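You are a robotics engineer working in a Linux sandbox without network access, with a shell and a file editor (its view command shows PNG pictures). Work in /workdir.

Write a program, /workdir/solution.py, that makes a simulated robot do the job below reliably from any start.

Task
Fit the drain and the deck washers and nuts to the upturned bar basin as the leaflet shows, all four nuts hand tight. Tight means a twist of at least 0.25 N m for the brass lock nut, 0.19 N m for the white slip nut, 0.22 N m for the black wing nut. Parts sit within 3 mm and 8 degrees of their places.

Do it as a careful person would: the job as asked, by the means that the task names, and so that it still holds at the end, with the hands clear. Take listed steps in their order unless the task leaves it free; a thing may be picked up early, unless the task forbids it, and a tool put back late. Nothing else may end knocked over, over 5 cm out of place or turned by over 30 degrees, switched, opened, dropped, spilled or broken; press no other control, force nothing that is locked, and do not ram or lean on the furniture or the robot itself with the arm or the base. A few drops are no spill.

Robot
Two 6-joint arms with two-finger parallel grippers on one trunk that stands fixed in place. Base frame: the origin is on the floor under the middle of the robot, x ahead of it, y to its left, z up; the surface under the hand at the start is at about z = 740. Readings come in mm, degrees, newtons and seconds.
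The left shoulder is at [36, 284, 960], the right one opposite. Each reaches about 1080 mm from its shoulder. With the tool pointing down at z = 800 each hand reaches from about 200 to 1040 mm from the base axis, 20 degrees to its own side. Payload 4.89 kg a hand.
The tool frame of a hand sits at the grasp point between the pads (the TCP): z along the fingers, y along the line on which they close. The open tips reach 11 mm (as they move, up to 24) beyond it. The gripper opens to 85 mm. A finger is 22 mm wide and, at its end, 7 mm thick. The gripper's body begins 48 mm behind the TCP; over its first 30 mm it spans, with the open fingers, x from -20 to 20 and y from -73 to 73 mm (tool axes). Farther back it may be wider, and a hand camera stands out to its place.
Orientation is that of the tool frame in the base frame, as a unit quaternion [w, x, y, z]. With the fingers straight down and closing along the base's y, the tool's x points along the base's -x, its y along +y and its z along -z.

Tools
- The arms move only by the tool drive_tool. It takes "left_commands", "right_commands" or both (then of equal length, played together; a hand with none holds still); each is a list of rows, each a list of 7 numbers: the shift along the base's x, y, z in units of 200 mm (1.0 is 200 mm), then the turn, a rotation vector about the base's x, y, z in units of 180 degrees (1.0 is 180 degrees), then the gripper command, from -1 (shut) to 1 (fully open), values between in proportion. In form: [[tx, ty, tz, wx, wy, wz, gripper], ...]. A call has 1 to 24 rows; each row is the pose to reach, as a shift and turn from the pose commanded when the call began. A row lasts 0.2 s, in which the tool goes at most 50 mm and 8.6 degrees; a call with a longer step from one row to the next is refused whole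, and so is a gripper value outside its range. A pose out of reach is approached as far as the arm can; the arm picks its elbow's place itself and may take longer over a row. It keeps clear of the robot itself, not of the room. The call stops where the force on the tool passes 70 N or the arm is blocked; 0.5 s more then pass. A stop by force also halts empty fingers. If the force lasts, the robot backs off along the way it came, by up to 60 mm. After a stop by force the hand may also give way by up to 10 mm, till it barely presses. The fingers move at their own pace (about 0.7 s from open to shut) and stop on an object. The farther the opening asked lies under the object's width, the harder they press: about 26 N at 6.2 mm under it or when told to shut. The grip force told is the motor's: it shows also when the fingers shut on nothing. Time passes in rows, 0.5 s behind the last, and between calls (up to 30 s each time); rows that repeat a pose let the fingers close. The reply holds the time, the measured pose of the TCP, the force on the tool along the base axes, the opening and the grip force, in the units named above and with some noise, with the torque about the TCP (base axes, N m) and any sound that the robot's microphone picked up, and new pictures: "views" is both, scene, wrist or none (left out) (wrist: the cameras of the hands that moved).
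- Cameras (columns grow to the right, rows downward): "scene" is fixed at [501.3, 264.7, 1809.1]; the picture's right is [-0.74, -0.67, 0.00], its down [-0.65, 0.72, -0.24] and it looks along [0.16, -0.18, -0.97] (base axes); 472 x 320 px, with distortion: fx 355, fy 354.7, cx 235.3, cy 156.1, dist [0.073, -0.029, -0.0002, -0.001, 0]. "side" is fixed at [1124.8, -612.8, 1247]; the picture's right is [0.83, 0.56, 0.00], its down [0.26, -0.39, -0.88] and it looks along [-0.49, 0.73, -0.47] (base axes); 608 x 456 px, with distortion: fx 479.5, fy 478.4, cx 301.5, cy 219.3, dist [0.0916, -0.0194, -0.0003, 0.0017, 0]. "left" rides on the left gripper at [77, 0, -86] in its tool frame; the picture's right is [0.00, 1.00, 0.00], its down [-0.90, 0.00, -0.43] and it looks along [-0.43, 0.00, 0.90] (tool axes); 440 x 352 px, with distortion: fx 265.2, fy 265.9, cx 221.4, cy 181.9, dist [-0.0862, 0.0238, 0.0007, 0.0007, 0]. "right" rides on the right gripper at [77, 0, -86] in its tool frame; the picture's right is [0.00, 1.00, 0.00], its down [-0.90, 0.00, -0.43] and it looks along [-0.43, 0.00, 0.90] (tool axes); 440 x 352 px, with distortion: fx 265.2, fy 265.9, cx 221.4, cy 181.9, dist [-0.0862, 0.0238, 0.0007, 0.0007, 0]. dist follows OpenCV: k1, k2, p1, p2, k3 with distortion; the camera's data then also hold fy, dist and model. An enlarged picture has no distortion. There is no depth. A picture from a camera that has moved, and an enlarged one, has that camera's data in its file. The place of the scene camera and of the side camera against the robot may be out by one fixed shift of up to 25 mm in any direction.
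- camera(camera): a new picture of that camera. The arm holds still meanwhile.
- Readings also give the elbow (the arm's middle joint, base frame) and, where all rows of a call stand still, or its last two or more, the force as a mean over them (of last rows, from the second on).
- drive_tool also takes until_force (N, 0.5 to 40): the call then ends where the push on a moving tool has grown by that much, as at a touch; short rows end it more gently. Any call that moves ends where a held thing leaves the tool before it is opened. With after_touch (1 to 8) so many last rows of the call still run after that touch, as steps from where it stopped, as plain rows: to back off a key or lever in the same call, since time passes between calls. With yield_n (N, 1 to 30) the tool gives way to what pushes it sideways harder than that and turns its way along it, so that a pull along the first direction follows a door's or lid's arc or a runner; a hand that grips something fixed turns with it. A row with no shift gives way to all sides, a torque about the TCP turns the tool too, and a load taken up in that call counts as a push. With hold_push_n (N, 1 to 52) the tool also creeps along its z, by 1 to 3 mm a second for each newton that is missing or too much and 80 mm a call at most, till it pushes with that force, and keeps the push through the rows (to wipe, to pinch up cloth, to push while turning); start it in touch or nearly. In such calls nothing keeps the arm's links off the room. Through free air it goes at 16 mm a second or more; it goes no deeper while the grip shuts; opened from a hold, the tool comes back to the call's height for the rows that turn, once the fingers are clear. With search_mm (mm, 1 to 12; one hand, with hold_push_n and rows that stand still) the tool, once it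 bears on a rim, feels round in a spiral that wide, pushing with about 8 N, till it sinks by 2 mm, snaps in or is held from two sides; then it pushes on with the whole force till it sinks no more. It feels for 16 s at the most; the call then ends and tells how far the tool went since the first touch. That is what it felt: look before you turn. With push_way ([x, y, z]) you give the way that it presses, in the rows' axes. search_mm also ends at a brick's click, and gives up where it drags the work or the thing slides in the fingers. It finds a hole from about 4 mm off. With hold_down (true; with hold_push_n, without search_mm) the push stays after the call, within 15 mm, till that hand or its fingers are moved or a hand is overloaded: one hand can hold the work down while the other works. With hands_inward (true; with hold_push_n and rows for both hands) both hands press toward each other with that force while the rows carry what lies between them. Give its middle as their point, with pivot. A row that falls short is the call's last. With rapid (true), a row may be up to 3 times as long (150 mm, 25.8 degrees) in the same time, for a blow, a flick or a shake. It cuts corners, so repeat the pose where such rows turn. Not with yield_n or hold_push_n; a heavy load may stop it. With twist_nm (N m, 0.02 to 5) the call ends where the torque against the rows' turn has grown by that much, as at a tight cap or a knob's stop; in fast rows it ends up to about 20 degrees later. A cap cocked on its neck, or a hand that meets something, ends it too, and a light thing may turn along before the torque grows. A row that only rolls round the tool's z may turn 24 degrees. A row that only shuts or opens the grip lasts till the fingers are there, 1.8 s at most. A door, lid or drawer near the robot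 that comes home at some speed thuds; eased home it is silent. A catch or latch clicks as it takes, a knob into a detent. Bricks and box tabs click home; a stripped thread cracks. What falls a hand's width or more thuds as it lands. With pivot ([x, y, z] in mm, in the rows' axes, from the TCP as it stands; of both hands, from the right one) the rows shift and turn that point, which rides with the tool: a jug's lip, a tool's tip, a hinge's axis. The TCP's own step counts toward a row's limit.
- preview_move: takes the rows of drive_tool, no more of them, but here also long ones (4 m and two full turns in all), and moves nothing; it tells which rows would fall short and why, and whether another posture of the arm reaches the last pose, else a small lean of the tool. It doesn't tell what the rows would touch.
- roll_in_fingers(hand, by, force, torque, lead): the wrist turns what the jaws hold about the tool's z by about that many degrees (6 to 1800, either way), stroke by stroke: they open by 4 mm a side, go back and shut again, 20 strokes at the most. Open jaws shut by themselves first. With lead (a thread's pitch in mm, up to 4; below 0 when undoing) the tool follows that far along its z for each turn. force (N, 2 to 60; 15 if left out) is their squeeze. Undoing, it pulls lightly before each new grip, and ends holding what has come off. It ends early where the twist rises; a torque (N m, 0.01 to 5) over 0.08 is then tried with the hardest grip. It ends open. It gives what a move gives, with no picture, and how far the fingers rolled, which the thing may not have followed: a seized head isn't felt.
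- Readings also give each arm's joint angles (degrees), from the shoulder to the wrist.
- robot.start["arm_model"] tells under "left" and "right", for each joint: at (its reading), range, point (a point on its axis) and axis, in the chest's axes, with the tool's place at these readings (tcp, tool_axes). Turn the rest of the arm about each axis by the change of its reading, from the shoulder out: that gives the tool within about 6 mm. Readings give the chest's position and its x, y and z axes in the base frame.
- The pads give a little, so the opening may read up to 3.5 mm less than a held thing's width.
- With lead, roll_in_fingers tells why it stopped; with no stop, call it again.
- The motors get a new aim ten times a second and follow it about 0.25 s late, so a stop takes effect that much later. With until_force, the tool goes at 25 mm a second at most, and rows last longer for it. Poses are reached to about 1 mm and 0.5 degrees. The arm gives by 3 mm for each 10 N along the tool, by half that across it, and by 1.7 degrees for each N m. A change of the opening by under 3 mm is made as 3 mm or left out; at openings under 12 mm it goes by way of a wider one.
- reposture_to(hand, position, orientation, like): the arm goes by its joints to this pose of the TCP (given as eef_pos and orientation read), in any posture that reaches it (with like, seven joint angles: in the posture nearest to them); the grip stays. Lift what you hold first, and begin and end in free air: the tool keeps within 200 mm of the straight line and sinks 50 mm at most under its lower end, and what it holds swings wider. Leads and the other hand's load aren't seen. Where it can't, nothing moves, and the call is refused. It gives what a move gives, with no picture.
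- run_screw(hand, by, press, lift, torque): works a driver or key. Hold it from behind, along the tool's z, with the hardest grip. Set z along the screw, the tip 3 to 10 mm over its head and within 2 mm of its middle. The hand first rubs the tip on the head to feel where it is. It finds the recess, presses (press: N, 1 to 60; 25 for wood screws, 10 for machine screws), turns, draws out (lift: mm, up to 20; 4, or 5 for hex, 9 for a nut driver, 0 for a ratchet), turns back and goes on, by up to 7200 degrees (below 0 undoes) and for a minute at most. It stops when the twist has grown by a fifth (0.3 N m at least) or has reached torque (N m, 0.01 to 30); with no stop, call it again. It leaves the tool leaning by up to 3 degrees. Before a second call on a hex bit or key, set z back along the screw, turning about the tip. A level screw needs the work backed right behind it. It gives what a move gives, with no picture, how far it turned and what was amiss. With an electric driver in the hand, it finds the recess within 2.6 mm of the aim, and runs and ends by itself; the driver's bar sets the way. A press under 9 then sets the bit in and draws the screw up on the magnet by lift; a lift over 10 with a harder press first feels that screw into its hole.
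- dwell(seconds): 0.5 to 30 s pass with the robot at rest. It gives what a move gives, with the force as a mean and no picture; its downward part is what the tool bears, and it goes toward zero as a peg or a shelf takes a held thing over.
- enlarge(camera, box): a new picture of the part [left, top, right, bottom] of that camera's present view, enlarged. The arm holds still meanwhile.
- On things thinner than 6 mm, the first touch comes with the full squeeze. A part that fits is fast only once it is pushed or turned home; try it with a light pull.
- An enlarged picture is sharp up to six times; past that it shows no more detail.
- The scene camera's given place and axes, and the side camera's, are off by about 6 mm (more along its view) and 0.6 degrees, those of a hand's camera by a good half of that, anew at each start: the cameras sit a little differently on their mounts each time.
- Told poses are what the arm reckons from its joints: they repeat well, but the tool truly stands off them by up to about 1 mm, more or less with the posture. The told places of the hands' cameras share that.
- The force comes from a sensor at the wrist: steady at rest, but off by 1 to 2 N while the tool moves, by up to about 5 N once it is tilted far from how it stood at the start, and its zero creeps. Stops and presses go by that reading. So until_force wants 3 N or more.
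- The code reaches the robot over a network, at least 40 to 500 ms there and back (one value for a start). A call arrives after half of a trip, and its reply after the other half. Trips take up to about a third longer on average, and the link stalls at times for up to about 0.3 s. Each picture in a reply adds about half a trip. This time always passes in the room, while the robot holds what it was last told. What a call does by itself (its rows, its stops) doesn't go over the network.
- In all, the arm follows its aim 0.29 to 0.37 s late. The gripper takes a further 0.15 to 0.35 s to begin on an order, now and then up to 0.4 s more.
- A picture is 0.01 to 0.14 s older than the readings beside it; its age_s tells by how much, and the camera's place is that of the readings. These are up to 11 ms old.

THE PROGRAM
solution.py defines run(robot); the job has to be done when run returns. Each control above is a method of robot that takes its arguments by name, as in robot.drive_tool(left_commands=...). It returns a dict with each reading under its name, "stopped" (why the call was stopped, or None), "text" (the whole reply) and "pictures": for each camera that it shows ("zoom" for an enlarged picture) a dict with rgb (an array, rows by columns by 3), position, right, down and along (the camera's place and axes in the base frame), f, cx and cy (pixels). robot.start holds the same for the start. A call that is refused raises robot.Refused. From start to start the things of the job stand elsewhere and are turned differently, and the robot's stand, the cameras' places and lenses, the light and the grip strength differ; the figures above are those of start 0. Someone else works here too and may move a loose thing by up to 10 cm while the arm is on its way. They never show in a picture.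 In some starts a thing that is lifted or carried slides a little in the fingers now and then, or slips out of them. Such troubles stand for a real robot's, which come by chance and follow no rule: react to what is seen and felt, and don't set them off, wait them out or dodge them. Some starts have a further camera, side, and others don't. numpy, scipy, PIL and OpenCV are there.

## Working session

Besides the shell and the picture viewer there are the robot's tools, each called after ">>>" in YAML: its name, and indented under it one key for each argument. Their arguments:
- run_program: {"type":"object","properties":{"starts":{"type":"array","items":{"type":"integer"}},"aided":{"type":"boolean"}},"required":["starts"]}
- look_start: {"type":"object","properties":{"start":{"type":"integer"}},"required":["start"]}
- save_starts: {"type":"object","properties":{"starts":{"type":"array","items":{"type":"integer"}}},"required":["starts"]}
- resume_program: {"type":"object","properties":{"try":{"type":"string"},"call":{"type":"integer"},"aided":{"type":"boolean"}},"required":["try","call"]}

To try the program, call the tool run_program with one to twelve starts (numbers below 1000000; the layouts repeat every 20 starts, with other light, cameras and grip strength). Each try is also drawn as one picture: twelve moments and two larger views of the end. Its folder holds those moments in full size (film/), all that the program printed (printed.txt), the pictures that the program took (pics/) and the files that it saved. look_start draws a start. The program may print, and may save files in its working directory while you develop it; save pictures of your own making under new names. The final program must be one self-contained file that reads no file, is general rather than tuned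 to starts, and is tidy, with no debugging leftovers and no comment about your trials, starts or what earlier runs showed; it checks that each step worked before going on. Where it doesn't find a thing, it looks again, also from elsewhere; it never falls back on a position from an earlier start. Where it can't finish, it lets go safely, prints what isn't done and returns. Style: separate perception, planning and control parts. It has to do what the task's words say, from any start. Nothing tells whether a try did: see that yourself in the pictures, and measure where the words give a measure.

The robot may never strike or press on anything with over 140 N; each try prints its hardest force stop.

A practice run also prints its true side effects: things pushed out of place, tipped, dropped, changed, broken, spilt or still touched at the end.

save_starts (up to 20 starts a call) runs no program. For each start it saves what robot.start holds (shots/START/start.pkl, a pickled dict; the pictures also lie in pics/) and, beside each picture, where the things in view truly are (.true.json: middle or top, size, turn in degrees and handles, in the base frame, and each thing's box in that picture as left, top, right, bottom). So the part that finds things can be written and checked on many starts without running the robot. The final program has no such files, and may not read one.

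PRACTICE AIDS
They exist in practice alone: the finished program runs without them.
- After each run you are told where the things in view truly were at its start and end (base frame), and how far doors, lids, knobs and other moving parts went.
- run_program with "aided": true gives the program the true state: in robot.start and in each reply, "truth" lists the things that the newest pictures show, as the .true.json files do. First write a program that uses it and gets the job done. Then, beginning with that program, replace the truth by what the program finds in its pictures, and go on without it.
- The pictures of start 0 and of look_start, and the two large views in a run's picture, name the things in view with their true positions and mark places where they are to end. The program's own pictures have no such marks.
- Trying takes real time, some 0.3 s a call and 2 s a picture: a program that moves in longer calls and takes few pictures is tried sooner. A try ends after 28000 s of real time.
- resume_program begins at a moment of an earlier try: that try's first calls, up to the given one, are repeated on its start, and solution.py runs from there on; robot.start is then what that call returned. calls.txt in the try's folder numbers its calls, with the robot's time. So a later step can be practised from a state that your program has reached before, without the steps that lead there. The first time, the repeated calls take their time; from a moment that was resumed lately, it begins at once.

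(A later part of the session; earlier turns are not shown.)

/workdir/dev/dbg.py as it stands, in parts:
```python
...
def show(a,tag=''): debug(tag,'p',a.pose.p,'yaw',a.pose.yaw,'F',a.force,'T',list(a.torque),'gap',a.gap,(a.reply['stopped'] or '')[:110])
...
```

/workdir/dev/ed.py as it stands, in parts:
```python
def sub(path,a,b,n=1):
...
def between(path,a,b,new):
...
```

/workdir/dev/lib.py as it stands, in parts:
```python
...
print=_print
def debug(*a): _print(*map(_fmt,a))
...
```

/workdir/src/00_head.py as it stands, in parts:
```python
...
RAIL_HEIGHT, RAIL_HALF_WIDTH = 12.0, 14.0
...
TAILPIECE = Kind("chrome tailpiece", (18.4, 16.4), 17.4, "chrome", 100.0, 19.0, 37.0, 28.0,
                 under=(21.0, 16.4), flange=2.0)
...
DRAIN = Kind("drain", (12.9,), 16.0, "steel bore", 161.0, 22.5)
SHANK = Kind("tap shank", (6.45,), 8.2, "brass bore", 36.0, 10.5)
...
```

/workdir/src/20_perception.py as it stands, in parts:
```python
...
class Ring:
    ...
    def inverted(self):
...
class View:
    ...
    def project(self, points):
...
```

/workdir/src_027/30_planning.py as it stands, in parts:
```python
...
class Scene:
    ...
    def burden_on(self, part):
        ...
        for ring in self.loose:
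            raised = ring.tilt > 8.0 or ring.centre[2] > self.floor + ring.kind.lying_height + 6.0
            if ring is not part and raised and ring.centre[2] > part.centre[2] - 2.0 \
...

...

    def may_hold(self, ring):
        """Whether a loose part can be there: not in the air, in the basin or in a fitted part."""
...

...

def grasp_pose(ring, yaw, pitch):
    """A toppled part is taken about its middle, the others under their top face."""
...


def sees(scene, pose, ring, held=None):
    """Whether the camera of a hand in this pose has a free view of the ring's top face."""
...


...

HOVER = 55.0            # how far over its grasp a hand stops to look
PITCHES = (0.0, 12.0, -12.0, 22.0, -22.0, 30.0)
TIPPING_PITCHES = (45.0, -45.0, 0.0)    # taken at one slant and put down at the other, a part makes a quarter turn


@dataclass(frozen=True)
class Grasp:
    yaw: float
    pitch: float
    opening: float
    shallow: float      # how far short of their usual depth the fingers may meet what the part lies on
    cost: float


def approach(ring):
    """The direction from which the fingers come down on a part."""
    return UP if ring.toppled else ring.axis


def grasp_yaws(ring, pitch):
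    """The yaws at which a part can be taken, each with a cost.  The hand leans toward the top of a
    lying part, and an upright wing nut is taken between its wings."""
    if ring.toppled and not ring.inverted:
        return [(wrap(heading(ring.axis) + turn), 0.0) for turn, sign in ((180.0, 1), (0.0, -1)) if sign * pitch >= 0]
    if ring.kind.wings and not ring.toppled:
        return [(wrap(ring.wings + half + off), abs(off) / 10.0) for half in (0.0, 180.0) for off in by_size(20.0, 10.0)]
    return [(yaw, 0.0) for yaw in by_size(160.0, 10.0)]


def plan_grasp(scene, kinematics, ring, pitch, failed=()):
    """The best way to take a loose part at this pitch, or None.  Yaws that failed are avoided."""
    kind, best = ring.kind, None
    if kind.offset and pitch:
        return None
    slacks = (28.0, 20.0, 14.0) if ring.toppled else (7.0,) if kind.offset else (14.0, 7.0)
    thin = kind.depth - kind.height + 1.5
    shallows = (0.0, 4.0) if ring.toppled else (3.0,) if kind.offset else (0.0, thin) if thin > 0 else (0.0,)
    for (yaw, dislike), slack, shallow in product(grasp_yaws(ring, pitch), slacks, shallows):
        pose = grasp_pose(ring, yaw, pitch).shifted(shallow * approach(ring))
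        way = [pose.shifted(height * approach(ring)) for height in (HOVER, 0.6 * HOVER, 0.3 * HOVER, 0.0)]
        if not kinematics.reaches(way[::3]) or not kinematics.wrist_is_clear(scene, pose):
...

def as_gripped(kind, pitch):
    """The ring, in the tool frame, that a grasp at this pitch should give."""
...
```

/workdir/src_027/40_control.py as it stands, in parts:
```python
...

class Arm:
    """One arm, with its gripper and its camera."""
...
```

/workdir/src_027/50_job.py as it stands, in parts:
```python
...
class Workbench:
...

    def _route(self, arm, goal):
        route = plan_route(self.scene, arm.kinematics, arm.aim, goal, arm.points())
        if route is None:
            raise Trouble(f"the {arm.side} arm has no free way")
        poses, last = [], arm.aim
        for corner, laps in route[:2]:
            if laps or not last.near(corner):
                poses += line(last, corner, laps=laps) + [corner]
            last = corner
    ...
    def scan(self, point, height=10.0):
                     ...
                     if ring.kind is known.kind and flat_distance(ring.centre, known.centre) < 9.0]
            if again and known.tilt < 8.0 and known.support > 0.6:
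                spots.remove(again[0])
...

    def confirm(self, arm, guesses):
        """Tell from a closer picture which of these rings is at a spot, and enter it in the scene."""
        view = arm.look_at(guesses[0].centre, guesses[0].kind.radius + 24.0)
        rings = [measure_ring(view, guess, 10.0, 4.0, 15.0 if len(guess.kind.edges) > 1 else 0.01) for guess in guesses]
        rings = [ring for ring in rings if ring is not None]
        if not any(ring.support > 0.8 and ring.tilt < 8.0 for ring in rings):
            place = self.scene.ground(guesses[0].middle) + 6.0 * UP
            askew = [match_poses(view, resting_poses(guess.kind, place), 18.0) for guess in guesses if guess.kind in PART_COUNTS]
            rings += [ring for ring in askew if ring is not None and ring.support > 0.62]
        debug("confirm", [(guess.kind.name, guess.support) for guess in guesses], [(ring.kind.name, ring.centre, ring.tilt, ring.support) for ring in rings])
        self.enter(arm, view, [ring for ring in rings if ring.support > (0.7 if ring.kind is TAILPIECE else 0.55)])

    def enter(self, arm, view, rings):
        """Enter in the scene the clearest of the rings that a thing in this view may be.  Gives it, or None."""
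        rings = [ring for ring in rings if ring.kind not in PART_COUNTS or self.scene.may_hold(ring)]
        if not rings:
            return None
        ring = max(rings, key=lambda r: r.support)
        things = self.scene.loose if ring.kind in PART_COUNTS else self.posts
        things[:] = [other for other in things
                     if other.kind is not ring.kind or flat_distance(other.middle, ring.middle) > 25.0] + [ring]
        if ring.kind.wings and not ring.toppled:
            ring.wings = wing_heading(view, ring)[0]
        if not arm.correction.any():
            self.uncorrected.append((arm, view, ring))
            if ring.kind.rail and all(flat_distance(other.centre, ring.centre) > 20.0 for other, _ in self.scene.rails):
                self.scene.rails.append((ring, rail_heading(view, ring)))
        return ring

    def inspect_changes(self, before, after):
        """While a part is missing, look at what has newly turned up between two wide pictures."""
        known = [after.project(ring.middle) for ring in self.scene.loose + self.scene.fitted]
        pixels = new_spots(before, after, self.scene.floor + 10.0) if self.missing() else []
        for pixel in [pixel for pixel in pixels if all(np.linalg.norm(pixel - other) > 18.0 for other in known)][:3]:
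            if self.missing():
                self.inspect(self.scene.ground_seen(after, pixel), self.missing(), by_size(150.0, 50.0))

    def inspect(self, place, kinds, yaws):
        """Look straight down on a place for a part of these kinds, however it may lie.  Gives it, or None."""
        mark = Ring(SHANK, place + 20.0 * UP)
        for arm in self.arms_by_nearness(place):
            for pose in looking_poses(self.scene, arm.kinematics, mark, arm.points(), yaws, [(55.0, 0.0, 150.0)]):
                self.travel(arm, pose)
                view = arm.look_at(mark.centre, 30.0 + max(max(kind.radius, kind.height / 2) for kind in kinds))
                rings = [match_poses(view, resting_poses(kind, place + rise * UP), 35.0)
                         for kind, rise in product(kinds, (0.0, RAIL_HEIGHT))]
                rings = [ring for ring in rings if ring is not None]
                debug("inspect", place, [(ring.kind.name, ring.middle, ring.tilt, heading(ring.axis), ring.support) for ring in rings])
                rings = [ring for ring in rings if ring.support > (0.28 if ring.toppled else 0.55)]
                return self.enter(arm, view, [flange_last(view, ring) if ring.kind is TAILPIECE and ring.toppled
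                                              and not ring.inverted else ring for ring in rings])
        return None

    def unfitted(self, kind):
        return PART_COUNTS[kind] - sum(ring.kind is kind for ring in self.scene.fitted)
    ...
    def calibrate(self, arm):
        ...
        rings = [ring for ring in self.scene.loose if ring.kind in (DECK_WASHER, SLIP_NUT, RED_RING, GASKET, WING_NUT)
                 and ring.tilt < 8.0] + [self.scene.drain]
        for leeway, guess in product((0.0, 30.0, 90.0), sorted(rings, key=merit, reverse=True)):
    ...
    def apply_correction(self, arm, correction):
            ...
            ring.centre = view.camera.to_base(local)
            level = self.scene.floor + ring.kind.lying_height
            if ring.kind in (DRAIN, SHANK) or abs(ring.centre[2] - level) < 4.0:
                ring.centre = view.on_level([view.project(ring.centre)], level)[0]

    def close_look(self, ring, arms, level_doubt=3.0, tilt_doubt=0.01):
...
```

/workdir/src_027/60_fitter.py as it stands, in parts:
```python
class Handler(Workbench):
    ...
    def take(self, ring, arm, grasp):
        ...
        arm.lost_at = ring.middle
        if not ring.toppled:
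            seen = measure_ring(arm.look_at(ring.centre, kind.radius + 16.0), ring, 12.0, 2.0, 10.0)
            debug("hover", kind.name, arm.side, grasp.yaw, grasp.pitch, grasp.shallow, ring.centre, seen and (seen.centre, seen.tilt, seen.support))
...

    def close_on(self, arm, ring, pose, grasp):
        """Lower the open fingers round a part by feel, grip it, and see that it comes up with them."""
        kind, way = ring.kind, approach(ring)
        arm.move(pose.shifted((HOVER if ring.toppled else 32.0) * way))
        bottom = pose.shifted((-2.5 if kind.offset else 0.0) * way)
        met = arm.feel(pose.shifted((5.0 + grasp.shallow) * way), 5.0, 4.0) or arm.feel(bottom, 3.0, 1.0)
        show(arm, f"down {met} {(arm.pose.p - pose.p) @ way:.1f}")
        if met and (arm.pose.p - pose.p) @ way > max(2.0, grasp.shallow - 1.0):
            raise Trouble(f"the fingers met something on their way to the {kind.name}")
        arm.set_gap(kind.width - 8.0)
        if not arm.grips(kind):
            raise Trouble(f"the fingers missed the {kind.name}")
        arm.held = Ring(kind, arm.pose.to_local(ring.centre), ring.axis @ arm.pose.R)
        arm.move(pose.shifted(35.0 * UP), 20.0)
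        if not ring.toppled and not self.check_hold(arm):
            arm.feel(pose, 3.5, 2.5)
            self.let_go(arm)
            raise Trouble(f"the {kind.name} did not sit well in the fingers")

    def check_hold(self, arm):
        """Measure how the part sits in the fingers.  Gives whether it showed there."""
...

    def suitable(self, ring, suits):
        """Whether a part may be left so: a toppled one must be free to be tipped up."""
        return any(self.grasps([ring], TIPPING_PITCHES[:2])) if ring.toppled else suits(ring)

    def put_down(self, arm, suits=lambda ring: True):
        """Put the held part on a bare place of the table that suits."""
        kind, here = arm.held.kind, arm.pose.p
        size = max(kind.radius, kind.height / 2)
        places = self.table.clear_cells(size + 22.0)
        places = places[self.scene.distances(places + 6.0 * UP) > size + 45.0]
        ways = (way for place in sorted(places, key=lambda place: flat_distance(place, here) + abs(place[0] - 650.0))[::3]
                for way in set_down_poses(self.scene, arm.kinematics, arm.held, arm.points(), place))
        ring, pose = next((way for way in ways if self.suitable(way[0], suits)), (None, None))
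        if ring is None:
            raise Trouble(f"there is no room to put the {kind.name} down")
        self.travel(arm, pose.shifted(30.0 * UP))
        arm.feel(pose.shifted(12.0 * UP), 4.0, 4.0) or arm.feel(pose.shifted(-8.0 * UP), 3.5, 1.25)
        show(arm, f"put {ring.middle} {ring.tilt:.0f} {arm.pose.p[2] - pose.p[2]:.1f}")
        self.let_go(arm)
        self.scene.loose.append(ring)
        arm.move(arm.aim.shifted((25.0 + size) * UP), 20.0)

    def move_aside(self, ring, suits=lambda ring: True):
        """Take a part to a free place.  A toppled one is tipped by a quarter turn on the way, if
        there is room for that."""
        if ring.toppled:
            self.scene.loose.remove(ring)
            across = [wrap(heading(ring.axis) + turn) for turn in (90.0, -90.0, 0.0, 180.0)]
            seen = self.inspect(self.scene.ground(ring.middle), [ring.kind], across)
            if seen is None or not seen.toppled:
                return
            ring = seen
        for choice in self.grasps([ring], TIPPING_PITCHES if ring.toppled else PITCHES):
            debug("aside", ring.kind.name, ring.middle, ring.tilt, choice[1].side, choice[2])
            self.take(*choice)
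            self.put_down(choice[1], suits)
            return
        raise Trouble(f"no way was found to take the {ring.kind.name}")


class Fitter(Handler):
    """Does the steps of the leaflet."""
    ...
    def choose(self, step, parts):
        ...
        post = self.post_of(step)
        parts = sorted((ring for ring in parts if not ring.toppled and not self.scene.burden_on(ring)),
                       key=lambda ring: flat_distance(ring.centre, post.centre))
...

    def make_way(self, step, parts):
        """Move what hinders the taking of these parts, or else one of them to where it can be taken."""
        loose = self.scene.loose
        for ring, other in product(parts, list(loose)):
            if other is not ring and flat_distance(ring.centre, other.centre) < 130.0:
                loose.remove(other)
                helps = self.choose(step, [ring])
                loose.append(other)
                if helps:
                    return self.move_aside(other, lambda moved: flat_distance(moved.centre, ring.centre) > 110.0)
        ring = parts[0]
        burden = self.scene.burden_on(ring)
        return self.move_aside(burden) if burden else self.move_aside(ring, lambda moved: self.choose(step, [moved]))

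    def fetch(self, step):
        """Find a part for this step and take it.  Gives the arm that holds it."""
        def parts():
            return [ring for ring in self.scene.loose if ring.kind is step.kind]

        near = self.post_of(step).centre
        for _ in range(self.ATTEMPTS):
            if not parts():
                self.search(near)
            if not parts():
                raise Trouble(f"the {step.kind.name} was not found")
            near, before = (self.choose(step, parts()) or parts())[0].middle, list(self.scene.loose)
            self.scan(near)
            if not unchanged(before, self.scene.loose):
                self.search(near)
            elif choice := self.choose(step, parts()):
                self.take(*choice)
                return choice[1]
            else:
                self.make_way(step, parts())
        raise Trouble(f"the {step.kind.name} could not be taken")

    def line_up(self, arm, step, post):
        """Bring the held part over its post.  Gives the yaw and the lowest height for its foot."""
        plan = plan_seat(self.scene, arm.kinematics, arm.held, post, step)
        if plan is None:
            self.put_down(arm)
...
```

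```bash
cd /workdir/dev; for f in build.sh dbg.py full.py drop.py tmp_run.py thin.py t7.py t3.py ed.py summ.py; do echo "=== $f"; cat $f; done
```

```text
=== build.sh
#!/bin/bash
# usage: build.sh X.py [state.pkl]
cd /workdir; cat src/[0-8]*.py dev/dbg.py dev/$1 > solution.py
if [ -n "$2" ]; then echo "STATE='$(base64 -w0 $2)'" >> solution.py; python3 -c "
import pickle;print('resume at call',pickle.load(open('$2','rb'))['n'])"; fi
python3 -m py_compile solution.py
=== dbg.py

import pickle, base64, time, io
np.set_printoptions(precision=1,suppress=True,linewidth=220)
def _fmt(a):
    if isinstance(a,(float,np.floating)): return f'{a:.2f}'
    if isinstance(a,(tuple,list)): return '('+', '.join(_fmt(x) for x in a)+')'
    return str(a)
_N=[0,0.0]; _LOG=[None]; _print=print
def debug(*a):
    if _LOG[0] is None: _LOG[0]=open('log.txt','w')
    _print(f'[{_N[0]} {_N[1]:.0f}s]',*map(_fmt,a),file=_LOG[0],flush=True)
def print(*a): debug('PRINT',*a); _print(f'[{_N[0]}]',*map(_fmt,a))
class Spy:
    def __init__(s,r): s.r=r; s.start=r.start; s.Refused=r.Refused; s.truth={}; s.last={}
    def __getattr__(s,n):
        f=getattr(s.r,n)
        def g(**k):
            o=f(**k); _N[0]+=1; _N[1]=o.get('time_s',_N[1]); s.last=o
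            for l in o['text'].split('\n'):
                if any(w in l for w in ('sound','heard','micro','crack','thud','click')): debug('TEXT',l)
            if o.get('stopped') and not any(w in o['stopped'] for w in ('as was asked','amount asked','it sank')): debug('STOP',o['stopped'][:150],o.get('left_finger_gap'),o.get('right_finger_gap'))
            return o
        return g
_NAMED={k:v for k,v in list(globals().items()) if isinstance(v,Kind)}; _NAMED.update({f'step{i}':s for i,s in enumerate(LEAFLET)})
class _P(pickle.Pickler):
    def persistent_id(s,o):
        if isinstance(o,(Kind,Step)): return next(k for k,v in _NAMED.items() if v is o)
        if isinstance(o,Spy): return 'robot'
        if isinstance(o,type) and globals().get(o.__name__) is o and o.__module__==Kind.__module__: return 'class '+o.__name__
def save_state(b,name):
    import zlib
    b.uncorrected=[]
    for a in b.arms: a.reply={'stopped':None}; a.lens=dict(a.lens,rgb=np.zeros(a.lens['rgb'].shape,np.uint8))
    f=io.BytesIO(); _P(f).dump(_flat(b))
    pickle.dump(dict(n=_N[0],blob=zlib.compress(f.getvalue())),open(f'state_{name}.pkl','wb')); debug('STATE',name)
def _flat(o,memo=None):
    memo={} if memo is None else memo
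    if id(o) in memo: return memo[id(o)][0]
    if isinstance(o,(Kind,Step,Spy)): return o
    if type(o).__module__==Kind.__module__ and hasattr(o,'__dict__') and not isinstance(o,type):
        d={'__c':type(o).__name__}; memo[id(o)]=(d,o); d.update({k:_flat(v,memo) for k,v in o.__dict__.items()}); return d
    if isinstance(o,(list,tuple)): return type(o)(_flat(v,memo) for v in o)
    if type(o) is dict: return {k:_flat(v,memo) for k,v in o.items()}
    return o
def _unflat(o,memo):
    if id(o) in memo: return memo[id(o)]
    if type(o) is dict and '__c' in o:
        x=object.__new__(globals()[o['__c']]); memo[id(o)]=x
        x.__dict__.update({k:_unflat(v,memo) for k,v in o.items() if k!='__c'}); return x
    if isinstance(o,(list,tuple)): return type(o)(_unflat(v,memo) for v in o)
    if type(o) is dict: return {k:_unflat(v,memo) for k,v in o.items()}
    return o
def make(robot):
    import zlib
    spy=Spy(robot)
    if 'STATE' not in globals(): return Fitter(spy)
    st=pickle.loads(base64.b64decode(STATE)); _N[0]=st['n']
    class U(pickle.Unpickler):
        def persistent_load(s,k): return spy if k=='robot' else _NAMED[k]
    flat=U(io.BytesIO(zlib.decompress(st['blob']))).load(); b=_unflat(flat,{})
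    return b
def show(a,tag=''): debug(tag,'p',a.pose.p,'yaw',a.pose.yaw,'F',a.force,'T',list(a.torque),'gap',a.gap,(a.reply['stopped'] or '')[:110])
def truth(b,word): debug('TRUTH',[(t['centre'],t['yaw'],t['tilt']) for t in b.arms[0].robot.last.get('truth',[]) if word in t['name']])
def troubled(b): save_state(b,f'trouble{_N[0]}')
=== full.py
def run(robot):
    job = make(robot)
    try:
        if not job.scene.drain: job.survey()
        debug('leaflet',job.scene.leaflet,[(r.kind.name,r.centre,r.tilt,r.support) for r in job.scene.loose])
        for arm in job.arms:
            if not arm.correction.any(): job.calibrate(arm)
        for i,step in enumerate(LEAFLET):
            if step not in job.done:
                save_state(job,f'step{i}'); job.fit(step)
    except Trouble as trouble:
        print(f"Stopping: {trouble}.")
    job.withdraw()
    undone = [step.kind.name for step in LEAFLET if step not in job.done]
    print("Not done: " + ", ".join(undone) + "." if undone else "ALL DONE")
=== drop.py
import dataclasses, random
def where(job,kind,tag):
    r=job.arms[0].robot; r.camera(camera='scene')
    debug('TRUTH',tag,[(np.array(t['centre']),t.get('tilt')) for t in r.last.get('truth',[]) if t['name']==kind.name])
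def drop(job,arm,step,rng):
    post=job.post_of(step); plan=plan_seat(job.scene,arm.kinematics,arm.held,post,step)
    goal=sighting_pose(job.scene,arm.kinematics,arm.held,post,step,plan[0])
    route=plan_route(job.scene,arm.kinematics,arm.aim,goal,arm.points())
    poses,last=[],arm.aim
    for corner,laps in route[:2]:
        if laps or not last.near(corner): poses+=line(last,corner,laps=laps)+[corner]
        last=corner
    poses=poses[:24]; k=min(len(poses)-1,rng.randint(1,6)); poses=poses[:k+4]
    rows=[[*((p.p-arm.aim.p)/200.),*(rotvec_of(p.R@arm.aim.R.T)/180.),2*min(85,(arm.asked_gap if i<k else arm.gap+8))/85-1] for i,p in enumerate(poses)]
    kind=arm.held.kind
    arm._read(arm.robot.drive_tool(**{arm.side+'_commands':np.array(rows).tolist()}))
    arm.aim=arm.pose if arm.reply['stopped'] else poses[-1]; arm.asked_gap=min(85,arm.gap)
    arm.held=None; arm.lost_at=arm.pose.p; arm.rest(1.5)
    job.park(arm); where(job,kind,f'dropped {kind.name} row {k}')
def get(job,step):
    for _ in range(4):
        try:
            job.recover()
            holder=next((a for a in job.arms if a.held is not None),None)
            if holder: job.put_down(holder)
            return job.fetch(step)
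        except Trouble as t:
            debug('TROUBLE',t); troubled(job)
            if 'not found' in str(t): break
    return None
def run(robot):
    job=make(robot); rng=random.Random(int(robot.start['left_eef_pos'][0]*10))
    job.survey()
    for arm in job.arms: job.calibrate(arm)
    res=[]
    for i,times in PLAN(rng):
        step=LEAFLET[i]
        if step.post not in (SHANK,DRAIN): step=dataclasses.replace(step,post=DRAIN,entry=173.,carry=167.,seat=165.)
        keep=None
        if PART_COUNTS[step.kind]==2:
            same=[r for r in job.scene.loose if r.kind is step.kind]
            if len(same)<2: continue
        arm=get(job,step); marks=''
        if arm is None: res.append(f'{i}:cannot'); continue
        if PART_COUNTS[step.kind]==2:
            keep=next(r for r in job.scene.loose if r.kind is step.kind); job.scene.loose.remove(keep); job.scene.fitted.append(keep)
        for _ in range(times):
            try: drop(job,arm,step,rng)
            except Trouble as t: debug('TROUBLE in drop',t)
            arm=get(job,step); marks+='+' if arm else '-'
            debug('RESULT',step.kind.name,bool(arm))
            if arm is None:
                where(job,step.kind,'failed'); job.scene.loose=[r for r in job.scene.loose if r.kind is not step.kind or job.scene.fitted.append(r)]
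                if job.missing(): job.scene.fitted.append(Ring(step.kind,np.array([0,0,0.])))
                break
        res.append(f'{i}:{marks}')
        if arm is not None:
            try: job.put_down(arm)
            except Trouble as t: debug('TROUBLE',t)
        if keep: job.scene.fitted.remove(keep); job.scene.loose.append(keep)
    print(*res)
=== tmp_run.py
import dataclasses, random
def where(job,kind,tag):
    r=job.arms[0].robot; r.camera(camera='scene')
    debug('TRUTH',tag,[(np.array(t['centre']),t.get('tilt')) for t in r.last.get('truth',[]) if t['name']==kind.name])
def drop(job,arm,step,rng):
    post=job.post_of(step); plan=plan_seat(job.scene,arm.kinematics,arm.held,post,step)
    goal=sighting_pose(job.scene,arm.kinematics,arm.held,post,step,plan[0])
    route=plan_route(job.scene,arm.kinematics,arm.aim,goal,arm.points())
    poses,last=[],arm.aim
    for corner,laps in route[:2]:
        if laps or not last.near(corner): poses+=line(last,corner,laps=laps)+[corner]
        last=corner
    poses=poses[:24]; k=min(len(poses)-1,rng.randint(1,6)); poses=poses[:k+4]
    rows=[[*((p.p-arm.aim.p)/200.),*(rotvec_of(p.R@arm.aim.R.T)/180.),2*min(85,(arm.asked_gap if i<k else arm.gap+8))/85-1] for i,p in enumerate(poses)]
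    kind=arm.held.kind
    arm._read(arm.robot.drive_tool(**{arm.side+'_commands':np.array(rows).tolist()}))
    arm.aim=arm.pose if arm.reply['stopped'] else poses[-1]; arm.asked_gap=min(85,arm.gap)
    arm.held=None; arm.lost_at=arm.pose.p; arm.rest(1.5)
    job.park(arm); where(job,kind,f'dropped {kind.name} row {k}')
def get(job,step):
    for _ in range(4):
        try:
            job.recover()
            holder=next((a for a in job.arms if a.held is not None),None)
            if holder: job.put_down(holder)
            return job.fetch(step)
        except Trouble as t:
            debug('TROUBLE',t); troubled(job)
            if 'not found' in str(t): break
    return None
def run(robot):
    job=make(robot); rng=random.Random(int(robot.start['left_eef_pos'][0]*10))
    job.survey()
    for arm in job.arms: job.calibrate(arm)
    res=[]
    for i,times in PLAN(rng):
        step=LEAFLET[i]
        if step.post not in (SHANK,DRAIN): step=dataclasses.replace(step,post=DRAIN,entry=173.,carry=167.,seat=165.)
        keep=None
        if PART_COUNTS[step.kind]==2:
            same=[r for r in job.scene.loose if r.kind is step.kind]
            if len(same)<2: continue
        arm=get(job,step); marks=''
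        if arm is None: res.append(f'{i}:cannot'); continue
        if PART_COUNTS[step.kind]==2:
            keep=next(r for r in job.scene.loose if r.kind is step.kind); job.scene.loose.remove(keep); job.scene.fitted.append(keep)
        for _ in range(times):
            try: drop(job,arm,step,rng)
            except Trouble as t: debug('TROUBLE in drop',t)
            arm=get(job,step); marks+='+' if arm else '-'
            debug('RESULT',step.kind.name,bool(arm))
            if arm is None:
                where(job,step.kind,'failed'); job.scene.loose=[r for r in job.scene.loose if r.kind is not step.kind or job.scene.fitted.append(r)]
                if job.missing(): job.scene.fitted.append(Ring(step.kind,np.array([0,0,0.])))
                break
        res.append(f'{i}:{marks}')
        if arm is not None:
            try: job.put_down(arm)
            except Trouble as t: debug('TROUBLE',t)
        if keep: job.scene.fitted.remove(keep); job.scene.loose.append(keep)
    print(*res)
PLAN=lambda rng:[(2,2),(8,2),(rng.choice([0,5]),1),(rng.choice([6,7,9]),1)]
=== thin.py
def tru(job,arm,kind,near):
    r=arm.robot; r.camera(camera=arm.side)
    c=[t for t in r.last.get('truth',[]) if t['name']==kind.name]
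    t=min(c,key=lambda t:flat_distance(t['centre'],near)); return np.array(t['centre'],float),t['tilt']
def run(robot):
    job=make(robot); job.survey()
    for arm in job.arms: job.calibrate(arm)
    for i in (0,5):
        step=LEAFLET[i]; kind=step.kind; width=kind.width
        arm=job.fetch(step); job.put_down(arm,lambda r: abs(r.centre[1])>380 and r.centre[0]>700)
        ring=job.scene.loose[-1]; c=ring.centre; arm=job.arms_by_nearness(c)[0]
        job.travel(arm,hand_at(c+60*UP,tool_axes(0),21*UP))
        for slack,rise,squeeze,pitch in [(6,0.5,2,12),(6,0.5,8,12),(6,0.5,2,22),(6,0.5,8,22),(6,0,8,22),(6,1.2,8,22),(6,0.5,2,30),(6,0.5,8,30),(6,0,8,30),(6,0.5,8,45),(6,0,8,45),(6,0.5,8,-22)]:
            def at(h,pitch=pitch,yaw=0): return hand_at(c+h*UP,tool_axes(yaw,pitch),np.array([11*np.sign(pitch),0,tip_reach(width+slack)]))
            yaw=next((y for y in by_size(60,15) if arm.kinematics.reaches([at(0,yaw=y)]) and arm.kinematics.wrist_is_clear(job.scene,at(0,yaw=y)) and job.scene.clearance([at(10,yaw=y)],hand_points(width+slack),[ring])>5),None)
            if yaw is None: debug('THIN no room',pitch); continue
            arm.set_gap(width+slack); arm.move(at(50,0))
            seen=measure_ring(arm.look_at(c,kind.radius+16.),Ring(kind,c),20.,0.3); c=np.r_[(seen.centre if seen else c)[:2],742.]
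            arm.move(at(50,yaw=yaw)); arm.move(at(8,yaw=yaw)); met=arm.feel(at(-6,yaw=yaw),3.,1.); z0=arm.pose.p[2]; f0=arm.force[2]
            if rise: arm.drive([arm.aim.shifted(rise*UP)]*2)
            z1=arm.pose.p[2]; f1=arm.force[2]
            st=arm.drive([arm.aim],width-squeeze); g1=arm.gap; z2=arm.pose.p[2]; f2=arm.force[2]
            arm.aim=arm.pose; arm.drive(line(arm.aim,arm.aim.shifted(35*UP),10.)); g2=arm.gap
            t,tilt=tru(job,arm,kind,c)
            debug('THIN',slack,rise,squeeze,pitch,'met',met,'tip',z0-at(0).p[2]+742,'rose',z1-z0,'closed',g1,z2-z0,f2,'lifted',g2,t,tilt,'UP' if t[2]>760 else '')
            if t[2]>760:
                arm.feel(arm.aim.shifted(-40*UP),3.5,2.); arm.set_gap(width+9)
                arm.aim=arm.pose; arm.drive(line(arm.aim,arm.aim.shifted(35*UP),10.))
            else: c=np.r_[t[:2],742.]
        arm.move(at(80,0)); job.park(arm)
=== t7.py
from t3 import *
import lib,sys
lib.debug=lambda *a:None
if len(sys.argv)>1: main(lambda v,kind,pl: find_resting(v,kind,pl+2*UP,35.))
else:
  for run,calls,P in [('024_start203',[15,56],(707,479)),('024_start207',[15,545],(548,405)),('027_start303',[15,358,362,367,377,386],(706,477)),('027_start312',[439,443],(554,398)),('027_start303',[359,382],(668,347))]:
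    z=zooms('../runs/'+run); log=open(f'../runs/{run}/log.txt').read()
    cor=np.array([float(x) for x in re.search(r'calibrated left [^\[]*\[([^\]]*)\]',log)[1].split()])
    for k in calls:
        v=View(picture(z[k]),cor); r=find_resting(v,TW if P[0]!=668 else T,np.array([P[0]+4,P[1]-3,744.]),18.)
        print(run,k,r and (r.middle,round(r.tilt),round(heading(r.axis)),round(r.support,2)))
=== t3.py
from lib import *
from sheet import *
import re
W,T,S,TW=WING_NUT,TAILPIECE,SLIP_NUT,TAIL_WASHER
CASES=[(303,[107,111],W,(908,338,757),95,-87),(303,[137,141,153,158,173,177],W,(903.5,335.5,757),95,-89),(305,[100,104,114],W,(900,125,757),95,0),
(307,[97,101],W,(720,334,760),80,-75),(307,[121],W,(621,510,757),95,180),(307,[146,151],W,(651,447,757),95,-39),(307,[168,173],W,(653,449,757),95,-40),
(309,[105,109],W,(939,430,756),95,117),(309,[146,150],W,(868,454,757),95,-175),(310,[130,134],W,(626,380,757),95,-177),(310,[150,154],W,(732,447,757),95,165),
(312,[97,105,131,197,205,210],W,(646,-40,765),42,180),(314,[129,133],W,(886,-287,757),95,78),(316,[114,119],W,(647,386,757),95,-164),(316,[186],W,(720,369,758),0,None),
(303,[225,230],T,(727,-304,760),91,11),(307,[195,200],T,(887,-279,760),91,-17),(307,[257,261],T,(712,-289,760),91,-63),(309,[206,210,214,218],T,(947,-165,760),91,-5),
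(310,[362,436],T,(667,-183,773),90,173),(310,[493,497],T,(694,-348,760),91,-35),(312,[307,312],T,(572,-152,760),91,117),(312,[352,357],T,(546,-148,760),91,153),
(314,[231,235],T,(825,-445,760),91,78),(314,[259],T,(770,-395,790),180,None),(314,[314,318],T,(746,-489,760),91,-105),(316,[262,267],T,(714,-309,760),91,17),
(305,[267,271,314,330,334,348,352,403,407],T,None,0,None),(303,[128,130],W,None,0,None),(307,[141],W,None,0,None),(312,[99,107],W,None,0,None),
(314,[478,504],S,(770,-468,748),180,None),(309,[296,309],TW,(518,297,746),180,None)]
def views(start):
    run=f'../runs/027_start{start}'; log=open(run+'/log.txt').read(); z=zooms(run)
    num=lambda s:np.array([float(x) for x in s.split()])
    cor={m[1]:num(m[2]) for m in re.finditer(r'calibrated (\w+) [^\[]*\[([^\]]*)\]',log)}
    places={int(m[1]):num(m[2]) for m in re.finditer(r'\[(\d+) \d+s\] inspect \[([^\]]*)\]',log)}
    def get(k):
        p=picture(z[k]); pl=places[k]; side='left' if pl[1]>0 else 'right'
        return View(p,cor[side]),pl
    return get
def draw(v,r):
    im=np.ascontiguousarray(np.uint8(v.rgb[...,::-1]))
    if r is not None:
        for p in v.outline(r,True)[0]: cv2.circle(im,tuple(np.rint(p).astype(int)),1,(0,255,0),-1)
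    return im
def main(find,only=None):
    ims,labs=[],[]; good=[]; debug0=debug
    for start,calls,kind,P,tilt,head in CASES:
        if only and kind not in only: continue
        get=views(start)
        for k in calls:
            v,pl=get(k); t=time.time(); r=find(v,kind,pl); t=time.time()-t
            ok=(r is None) if P is None else r is not None and flat_distance(r.middle,P)<6 and abs(r.tilt-tilt)<9 and (head is None or abs(wrap(heading(r.axis)-head))<8)
            if ok and r is not None: good.append(f'{r.support:.2f}')
            if not ok:
                print(start,k,kind.name,P,tilt,head,'->',r and (r.middle,round(r.tilt),round(heading(r.axis)),round(r.support,2)),round(t,1)); ims.append(draw(v,r)); labs.append(f'{start} {k}')
    print(*good,round(t,1))
    if ims: sheet(ims[:20],5,path='../tmp/a.png',labels=labs,size=(316,252))
if __name__=='__main__':
    import lib; lib.debug=lambda *a:None
    def find(v,kind,pl):
        r=match_poses(v,resting_poses(kind,pl+3*UP),35.)
        if r is not None and kind is T and r.toppled and not r.inverted: r=flange_last(v,r)
        return r
    main(find)
=== ed.py
def sub(path,a,b,n=1):
    path='/workdir/src/'+{'h':'00_head','g':'10_geometry','v':'20_perception','p':'30_planning','c':'40_control','j':'50_job','f':'60_fitter','r':'90_run'}[path]+'.py'
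    s=open(path).read(); assert a in s,(path,a); open(path,'w').write(s.replace(a,b,n))
def between(path,a,b,new):
    path='/workdir/src/'+{'h':'00_head','g':'10_geometry','v':'20_perception','p':'30_planning','c':'40_control','j':'50_job','f':'60_fitter','r':'90_run'}[path]+'.py'
    s=open(path).read(); i=s.index(a); j=s.index(b,i) if b else len(s); open(path,'w').write(s[:i]+new+s[j:])
=== summ.py
import sys,glob,re
from sheet import last
# one line per start of a run number
for d in sorted(glob.glob(f'/workdir/runs/{sys.argv[1]}_start*'),key=lambda d:int(d.split('start')[1])):
    try: L=open(d+'/log.txt').read().split('\n')
    except FileNotFoundError: print(d,'no log'); continue
    sec=[l.split()[-1] for l in L if 'SECURED' in l]
    tw=[re.search(r'twists (\S+) .*, (\S+)\)',l).groups() for l in L if ' twists ' in l]
    cal=[l.split()[-1] for l in L if 'calibrated' in l and 'PRINT' not in l]
    print(d.split('start')[1],'cal',*cal,'| seat',' '.join(f'{float(s):.1f}' for s in sec),'| turns/twist',' '.join(f'{float(a):.1f}/{b}' for a,b in tw),'| searches',sum('searched' in l for l in L))
```

```bash
cd /workdir/dev; cat > /tmp/e1.py <<'EOF'
import sys; sys.path.insert(0,'/workdir/dev')
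from ed import *
# ---- planning
between('p','HOVER = 55.0','def sees_never' if False else 'def as_gripped','''HOVER = 55.0            # how far over its grasp a hand stops to look
PITCHES = (0.0, 12.0, -12.0, 22.0, -22.0, 30.0)
CORNER_PITCHES = (35.0, -35.0, 45.0, -45.0)     # the corners of the finger tips lift a thin ring off a bare surface
TIPPING_PITCHES = (45.0, -45.0)                 # taken at one and put down at the other, a part makes a quarter turn


@dataclass(frozen=True)
class Grasp:
    yaw: float
    pitch: float
    opening: float
    shallow: float      # how far short of their usual depth the fingers may meet what the part lies on
    cost: float


def by_corners(kind, pitch):
    return kind.thin and pitch in CORNER_PITCHES


def goes_to_ground(kind, pitch):
    """Whether the fingers feel their way down to what the part lies on before they close."""
    return bool(kind.offset) or by_corners(kind, pitch)


def approach(ring):
    """The direction from which the fingers come down on a part."""
    return UP if ring.toppled else ring.axis


def grasp_pose(ring, yaw, pitch):
    """A toppled part is taken about its middle, the others under their top face."""
    kind = ring.kind
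    if ring.toppled:
        return hand_at(ring.centre - 0.45 * kind.height * ring.axis, tool_axes(yaw, pitch),
                       (tip_reach(kind.width) - 8.0) * UP)
    axes = swing(UP, ring.axis) @ tool_axes(yaw, pitch)
    if by_corners(kind, pitch):
        return hand_at(ring.foot, axes, (11.0 * np.sign(pitch), 0.0, tip_reach(kind.width + 7.0)))
    return hand_at(ring.centre, axes, grip_point(kind, pitch))


def grasp_yaws(ring):
    """The yaws at which a part can be taken, each with a cost.  One that has fallen over is taken
    across its axis, and an upright wing nut between its wings."""
    if ring.toppled and not ring.inverted:
        return [(wrap(heading(ring.axis) + half), 0.0) for half in (0.0, 180.0)]
    if ring.kind.wings and not ring.toppled:
        return [(wrap(ring.wings + half + off), abs(off) / 10.0)
                for half in (0.0, 180.0) for off in by_size(20.0, 10.0)]
    return [(yaw, 0.0) for yaw in by_size(160.0, 10.0)]


def set_down_tilt(axis_in_tool):
    """How a held part can be put down: upright, on its side or inverted."""
    slant = angle_between(axis_in_tool, -UP)
    return 0.0 if slant < 55.0 else 90.0 if slant < 145.0 else 180.0


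def rights(ring, yaw, pitch):
    """Whether a toppled part that is taken so can be put down nearer to upright."""
    return set_down_tilt(ring.axis @ tool_axes(yaw, pitch)) < ring.tilt - 30.0


def plan_grasp(scene, kinematics, ring, pitch, failed=()):
    """The best way to take a loose part at this pitch, or None.  Yaws that failed are avoided."""
    kind, best = ring.kind, None
    if kind.offset and pitch:
        return None
    if ring.toppled:
        openings, shallows = (2 * kind.radius + 14.0, 2 * kind.radius + 8.0), (0.0, 4.0, 8.0)
    elif goes_to_ground(kind, pitch):
        openings, shallows = (kind.width + 7.0,), (3.0,)
    else:
        openings, shallows = (kind.width + 14.0, kind.width + 7.0), (0.0,)
    for (yaw, dislike), opening, shallow in product(grasp_yaws(ring), openings, shallows):
        if ring.toppled and not rights(ring, yaw, pitch):
            if not kind.under:
                continue
            dislike += 30.0 + abs(pitch) / 10.0
        pose = grasp_pose(ring, yaw, pitch).shifted(shallow * approach(ring))
        way = [pose.shifted(height * approach(ring)) for height in (HOVER, 0.6 * HOVER, 0.3 * HOVER, 0.0)]
        if not kinematics.reaches(way[::3]) or not kinematics.wrist_is_clear(scene, pose):
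            continue
        room = min(scene.clearance(way, hand_points(opening), [ring]),
                   scene.clearance([pose], hand_points(kind.width), [ring]))
        cost = (dislike + abs(yaw) / 60.0 + (openings[0] - opening) / 3.0 + 2.0 * shallow - min(room, 6.5)
                + 3.0 * (ring.level and not sees(scene, way[0], ring))
                + sum(4.0 for other in failed if abs(wrap(yaw - other, 180.0)) < 25.0))
        if room > 1.5 and (best is None or cost < best.cost):
            best = Grasp(yaw, pitch, opening, shallow, cost)
    return best


def free_places(scene, table, kind, near):
    """Places where a part can be put down, the nearest first.  A thin ring goes on a rail if it can."""
    size = max(kind.radius, kind.height / 2)
    places = table.clear_cells(size + 22.0)
    places = places[scene.distances(places + 6.0 * UP) > size + 45.0]
    rails = [np.r_[ring.centre[:2], scene.floor + RAIL_HEIGHT] for ring, _ in scene.rails if kind.thin and all(
        flat_distance(ring.centre, other.middle) > size + other.kind.radius + 4.0 for other in scene.loose)]
    return (sorted(rails, key=lambda place: flat_distance(place, near))
            + sorted(places, key=lambda place: flat_distance(place, near) + abs(place[0] - 650.0))[::3])


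def set_down_poses(scene, kinematics, held, points, place):
    """Ways to put a held part on a place, each the ring as it then rests and the hand's pose.
    A flat part may be let go a little over the place, where the finger tips meet that first."""
    axis = {0.0: -UP, 90.0: held.axis * [1, 1, 0], 180.0: UP}[set_down_tilt(held.axis)]
    turned = swing(held.axis, unit(axis))
    lift = 12.0 if held.kind.topples else 24.0
    for yaw in by_size(150.0, 15.0 if place[2] > scene.floor else 50.0):
        axes = tool_axes(yaw) @ turned
        ring = resting(held.kind, place, axes @ held.axis)
        pose = hand_at(ring.centre, axes, held.centre)
        if kinematics.reaches([pose, pose.shifted(60.0 * UP)], 30.0) and kinematics.wrist_is_clear(scene, pose) \\
                and scene.clearance([pose.shifted(lift * UP)], points) > 10.0:
            yield ring, pose


''')
between('p','def grasp_pose(ring, yaw, pitch):','def sees(','')
sub('p','''            raised = ring.tilt > 8.0 or ring.centre[2] > self.floor + ring.kind.lying_height + 6.0''','''            raised = not ring.level or ring.centre[2] > self.floor + ring.kind.lying_height + 6.0''')
sub('p','''    def may_hold(self, ring):''','''    def usual_level(self, ring):
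        """The height of the ring's top if it lies as such things do, on its rail or on the ground; or None."""
        levels = (self.floor + ring.kind.lying_height, self.ground(ring.centre)[2] + ring.kind.height)
        if ring.kind in (DRAIN, SHANK):
            return levels[0]
        return next((level for level in levels if ring.level and abs(ring.centre[2] - level) < 4.0), None)

    def may_hold(self, ring):''')
# ---- control
sub('c','''class Arm:''','''class Missing(Trouble):
    """A part was not found, though it was looked for everywhere and again."""


class Arm:''')
# ---- job
sub('j','''    def _route(self, arm, goal):
        route''','''    def _route(self, arm, goal):
        try:
            self._follow_route(arm, goal)
        except Shortfall:
            self._follow_route(arm, goal)

    def _follow_route(self, arm, goal):
        route''')
sub('j','if again and known.tilt < 8.0 and known.support > 0.6:','if again and known.level and known.support > 0.6:')
between('j','    def confirm(','    def inspect_changes','''    def confirm(self, arm, guesses):
        """Tell from a closer picture which of these rings is at a spot, and enter it in the scene.
        Where it does not plainly lie level, its whole outline decides."""
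        view = arm.look_at(guesses[0].centre, guesses[0].kind.radius + 24.0)
        rings = [measure_ring(view, guess, 10.0, 4.0, 15.0 if len(guess.kind.edges) > 1 else 0.01) for guess in guesses]
        rings = [ring for ring in filter(None, rings) if ring.support > (0.7 if ring.kind is TAILPIECE else 0.55)]
        if not any(ring.support > 0.8 and self.scene.usual_level(ring) for ring in rings):
            place = self.scene.ground(guesses[0].middle) + 4.0 * UP
            whole = [find_resting(view, guess.kind, place, 18.0) for guess in guesses if guess.kind in PART_COUNTS]
            whole = [ring for ring in filter(None, whole) if ring.support > 0.62]
            rings = whole + [ring for ring in rings if not (ring.kind.flange and ring.kind in [w.kind for w in whole])]
        debug("confirm", [(guess.kind.name, guess.support) for guess in guesses], [(ring.kind.name, ring.centre, ring.tilt, ring.support) for ring in rings])
        self.enter(arm, view, rings)

    def enter(self, arm, view, rings):
        """Enter in the scene the clearest of the rings that a thing in this view may be.  Gives it, or None."""
        rings = [ring for ring in rings if ring.kind not in PART_COUNTS or self.scene.may_hold(ring)]
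        if not rings:
            return None
        ring = max(rings, key=lambda r: r.support)
        things = self.scene.loose if ring.kind in PART_COUNTS else self.posts
        things[:] = [other for other in things
                     if other.kind is not ring.kind or flat_distance(other.middle, ring.middle) > 25.0] + [ring]
        if ring.kind.wings and not ring.toppled:
            ring.wings = wing_heading(view, ring)[0]
        if arm.correction.any():
            self.settle(view, ring)
        else:
            self.uncorrected.append((arm, view, ring))
            if ring.kind.rail and all(flat_distance(other.centre, ring.centre) > 20.0 for other, _ in self.scene.rails):
                self.scene.rails.append((ring, rail_heading(view, ring)))
        return ring

    def settle(self, view, ring):
        """Move a ring along its line of sight to its usual level, if it was seen near that."""
        level = self.scene.usual_level(ring)
        if level is not None:
            ring.centre = view.on_level([view.project(ring.centre)], level)[0]

''')
between('j','    def inspect(self','    def unfitted','''    def inspect(self, place, kinds, yaws):
        """Look straight down on a place, from two sides if need be, for a part of these kinds,
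        however it may lie.  Gives it, or None."""
        mark = Ring(SHANK, place + 20.0 * UP)
        looks = ((arm, pose) for arm in self.arms_by_nearness(place) for pose in
                 looking_poses(self.scene, arm.kinematics, mark, arm.points(), yaws, [(55.0, 0.0, 150.0)]))
        for arm, pose in islice(looks, 2):
            self.travel(arm, pose)
            view = arm.look_at(mark.centre, 30.0 + max(max(kind.radius, kind.height / 2) for kind in kinds))
            debug("inspect", place, arm.side)
            rings = filter(None, [find_resting(view, kind, place + 2.0 * UP, 35.0) for kind in kinds])
            if ring := self.enter(arm, view, list(rings)):
                return ring
        return None

''')
sub('j','''                 and ring.tilt < 8.0] + [self.scene.drain]''','''                 and ring.level] + [self.scene.drain]''')
sub('j','''            level = self.scene.floor + ring.kind.lying_height
            if ring.kind in (DRAIN, SHANK) or abs(ring.centre[2] - level) < 4.0:
                ring.centre = view.on_level([view.project(ring.centre)], level)[0]
''','''            self.settle(view, ring)
''')
# ---- handler
sub('f','''        if not ring.toppled:
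            seen = measure_ring(arm.look_at(ring.centre, kind.radius + 16.0), ring, 12.0, 2.0, 10.0)''','''        if ring.level:
            seen = measure_ring(arm.look_at(ring.centre, kind.radius + 16.0), ring, 12.0, 2.0, 10.0)''')
between('f','    def close_on(','    def check_hold','''    def close_on(self, arm, ring, pose, grasp):
        """Lower the open fingers round a part by feel, grip it, and see that it comes up with them."""
        kind, way = ring.kind, approach(ring)
        arm.move(pose.shifted((HOVER if ring.toppled else 32.0) * way))
        bottom = pose.shifted((-2.5 if goes_to_ground(kind, grasp.pitch) else 0.0) * way)
        met = arm.feel(pose.shifted((5.0 + grasp.shallow) * way), 5.0, 4.0) or arm.feel(bottom, 3.0, 1.0)
        show(arm, f"down {met} {(arm.pose.p - pose.p) @ way:.1f}")
        if met and (arm.pose.p - pose.p) @ way > (grasp.shallow + 3.5 if ring.toppled else 2.0):
            raise Trouble(f"the fingers met something on their way to the {kind.name}")
        arm.set_gap(kind.width - 8.0)
        if not arm.grips(kind):
            raise Trouble(f"the fingers missed the {kind.name}")
        arm.held = Ring(kind, arm.pose.to_local(ring.centre), ring.axis @ arm.pose.R)
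        arm.move(pose.shifted(35.0 * UP), 20.0)
        if not ring.toppled:
            self.check_hold(arm)

''')
between('f','    def suitable(','class Fitter','''    def suitable(self, ring, suits):
        """Whether a part may be left so: a toppled one must be free to be tipped up."""
        if ring.toppled:
            return any(rights(ring, grasp.yaw, grasp.pitch) for _, _, grasp in self.grasps([ring], TIPPING_PITCHES))
        return suits(ring)

    def put_down(self, arm, suits=lambda ring: True):
        """Put the held part on a free place that suits."""
        kind = arm.held.kind
        ways = (way for place in free_places(self.scene, self.table, kind, arm.pose.p)
                for way in set_down_poses(self.scene, arm.kinematics, arm.held, arm.points(), place))
        ring, pose = next((way for way in islice(ways, 200) if self.suitable(way[0], suits)), (None, None))
        if ring is None:
            raise Trouble(f"there is no room to put the {kind.name} down")
        self.travel(arm, pose.shifted(40.0 * UP))
        arm.feel(pose.shifted(12.0 * UP), 4.0, 4.0) or arm.feel(pose.shifted(-8.0 * UP), 3.5, 1.25)
        show(arm, f"put {ring.middle} {ring.tilt:.0f} {arm.pose.p[2] - pose.p[2]:.1f}")
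        self.let_go(arm)
        self.scene.loose.append(ring)
        arm.move(arm.aim.shifted((25.0 + max(kind.radius, kind.height / 2)) * UP), 20.0)

    def any_grasp(self, ring):
        """The part, an arm and a grasp that will do to move the part; or None."""
        if ring.toppled:
            return min(self.grasps([ring], TIPPING_PITCHES + PITCHES), key=lambda choice: choice[2].cost, default=None)
        return next(self.grasps([ring], PITCHES + (CORNER_PITCHES if ring.kind.thin else ())), None)

    def look_again(self, ring):
        """A part that is not level, as it shows from straight above; or None.  One that was just
        laid on its side points the way that it was laid."""
        self.scene.loose.remove(ring)
        across = [wrap(heading(ring.axis) + turn) for turn in (90.0, -90.0, 0.0, 180.0)]
        seen = self.inspect(self.scene.ground(ring.middle), [ring.kind], across)
        if seen and seen.lying and ring.lying and not ring.support and seen.axis @ ring.axis < 0.0:
            seen.centre, seen.axis = seen.foot, -seen.axis
        return seen

    def move_aside(self, ring, suits=lambda ring: True):
        """Take a part to a free place.  A toppled one is tipped by a quarter turn on the way, if
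        there is room for that."""
        if not ring.level:
            ring = self.look_again(ring)
            if ring is None or ring.level:
                return
        choice = self.any_grasp(ring)
        if choice is None:
            raise Trouble(f"no way was found to take the {ring.kind.name}")
        debug("aside", ring.kind.name, ring.middle, ring.tilt, heading(ring.axis), choice[1].side, choice[2])
        self.take(*choice)
        self.put_down(choice[1], suits)


''')
sub('f','if not ring.toppled and not self.scene.burden_on(ring)),','if ring.level and not self.scene.burden_on(ring)),')
between('f','    def make_way(','    def line_up','''    def make_way(self, step, parts):
        """Move what hinders the taking of these parts, or else one of them to where it can be taken."""
        def hinders(other, ring, way):
            self.scene.loose.remove(other)
            helps = way(ring)
            self.scene.loose.append(other)
            return helps and not way(ring) and self.any_grasp(other)

        def clear_of(ring):
            return lambda moved: flat_distance(moved.middle, ring.middle) > 110.0

        for way in (lambda ring: self.choose(step, [ring]), self.any_grasp):
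            for ring, other in product(parts, list(self.scene.loose)):
                if other is not ring and flat_distance(ring.middle, other.middle) < 130.0 and hinders(other, ring, way):
                    return self.move_aside(other, clear_of(ring))
        ring = next(filter(self.any_grasp, parts), parts[0])
        burden = self.scene.burden_on(ring) if ring.level else None
        if burden:
            return self.move_aside(burden, clear_of(ring))
        return self.move_aside(ring, lambda moved: self.choose(step, [moved]))

    def fetch(self, step):
        """Find a part for this step and take it.  Gives the arm that holds it."""
        def parts():
            return [ring for ring in self.scene.loose if ring.kind is step.kind]

        near = self.post_of(step).centre
        for _ in range(self.ATTEMPTS):
            for _ in range(2):
                if not parts():
                    self.search(near)
            if not parts():
                raise Missing(f"the {step.kind.name} was not found")
            near, before = (self.choose(step, parts()) or parts())[0].middle, list(self.scene.loose)
            self.scan(near)
            if not unchanged(before, self.scene.loose):
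                self.search(near)
            elif choice := self.choose(step, parts()):
                self.take(*choice)
                return choice[1]
            else:
                self.make_way(step, parts())
        raise Trouble(f"the {step.kind.name} could not be taken")

''')
sub('f','''            except Trouble as trouble:
                print(f"Trying again''','''            except Missing:
                raise
            except Trouble as trouble:
                print(f"Trying again''')
sub('r','''    except Trouble as trouble:
        print(f"Stopping: {trouble}.")''','''    except Exception as trouble:
        print(f"Stopping: {trouble}.")''')
EOF
python3 /tmp/e1.py && sed -i 's/post=job.post_of(step); plan=plan_seat(job.scene,arm.kinematics,arm.held,post,step)/post=job.post_of(step); plan=plan_seat(job.scene,arm.kinematics,arm.held,post,step) or (0,0)/; s/goal=sighting_pose(job.scene,arm.kinematics,arm.held,post,step,plan\[0\])/goal=sighting_pose(job.scene,arm.kinematics,arm.held,post,step,plan[0]) or over_post(job.scene,arm.held,post,step.entry+60,0)/' drop.py; grep -n "grasp_pose\|def sees" ../src/*.py | head -20; cat lib.py; cat pics.py
```

```text
../src/30_planning.py:262:def sees(scene, pose, ring, held=None):
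../src/30_planning.py:334:def grasp_pose(ring, yaw, pitch):
../src/30_planning.py:384:        pose = grasp_pose(ring, yaw, pitch).shifted(shallow * approach(ring))
../src/60_fitter.py:22:        self.travel(arm, grasp_pose(ring, grasp.yaw, grasp.pitch).shifted(HOVER * approach(ring)))
../src/60_fitter.py:32:        pose = grasp_pose(ring, grasp.yaw, grasp.pitch)
import sys,glob,pickle,time,json,base64
exec(''.join(open(f).read() for f in sorted(glob.glob('/workdir/src/[0-8]*.py')))+open('/workdir/dev/dbg.py').read())
from sheet import sheet
print=_print
def debug(*a): _print(*map(_fmt,a))
class Fake:
    Refused=Exception
    start=None
def load(path):
    global STATE
    STATE=base64.b64encode(open(path,'rb').read())
    return make(Fake())
def picture(png):
    d=json.load(open(png.replace('.png','.json'))); d['rgb']=cv2.imread(png)[...,::-1]; return d
import sys
from sheet import *
# usage: pics.py START:call,call ... [COLS]
items=[];cols=4
for a in sys.argv[1:]:
    if ':' not in a: cols=int(a); continue
    s,cs=a.split(':'); run=last(s) if '_' not in s else '/workdir/runs/'+s; z=zooms(run)
    for c in cs.split(','):
        if '-' in c: lo,hi=map(int,c.split('-')); items+=[(f'{s} {k}',z[k]) for k in z if lo<=k<=hi]
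        else: k=max(k for k in z if k<=int(c)); items.append((f'{s} {k}',z[k]))
cols=min(cols,len(items)); w=min(440,1584//cols)
sheet([cv2.imread(f) for _,f in items],cols,path='/workdir/tmp/a.png',labels=[l for l,_ in items],size=(w,w*4//5))
```

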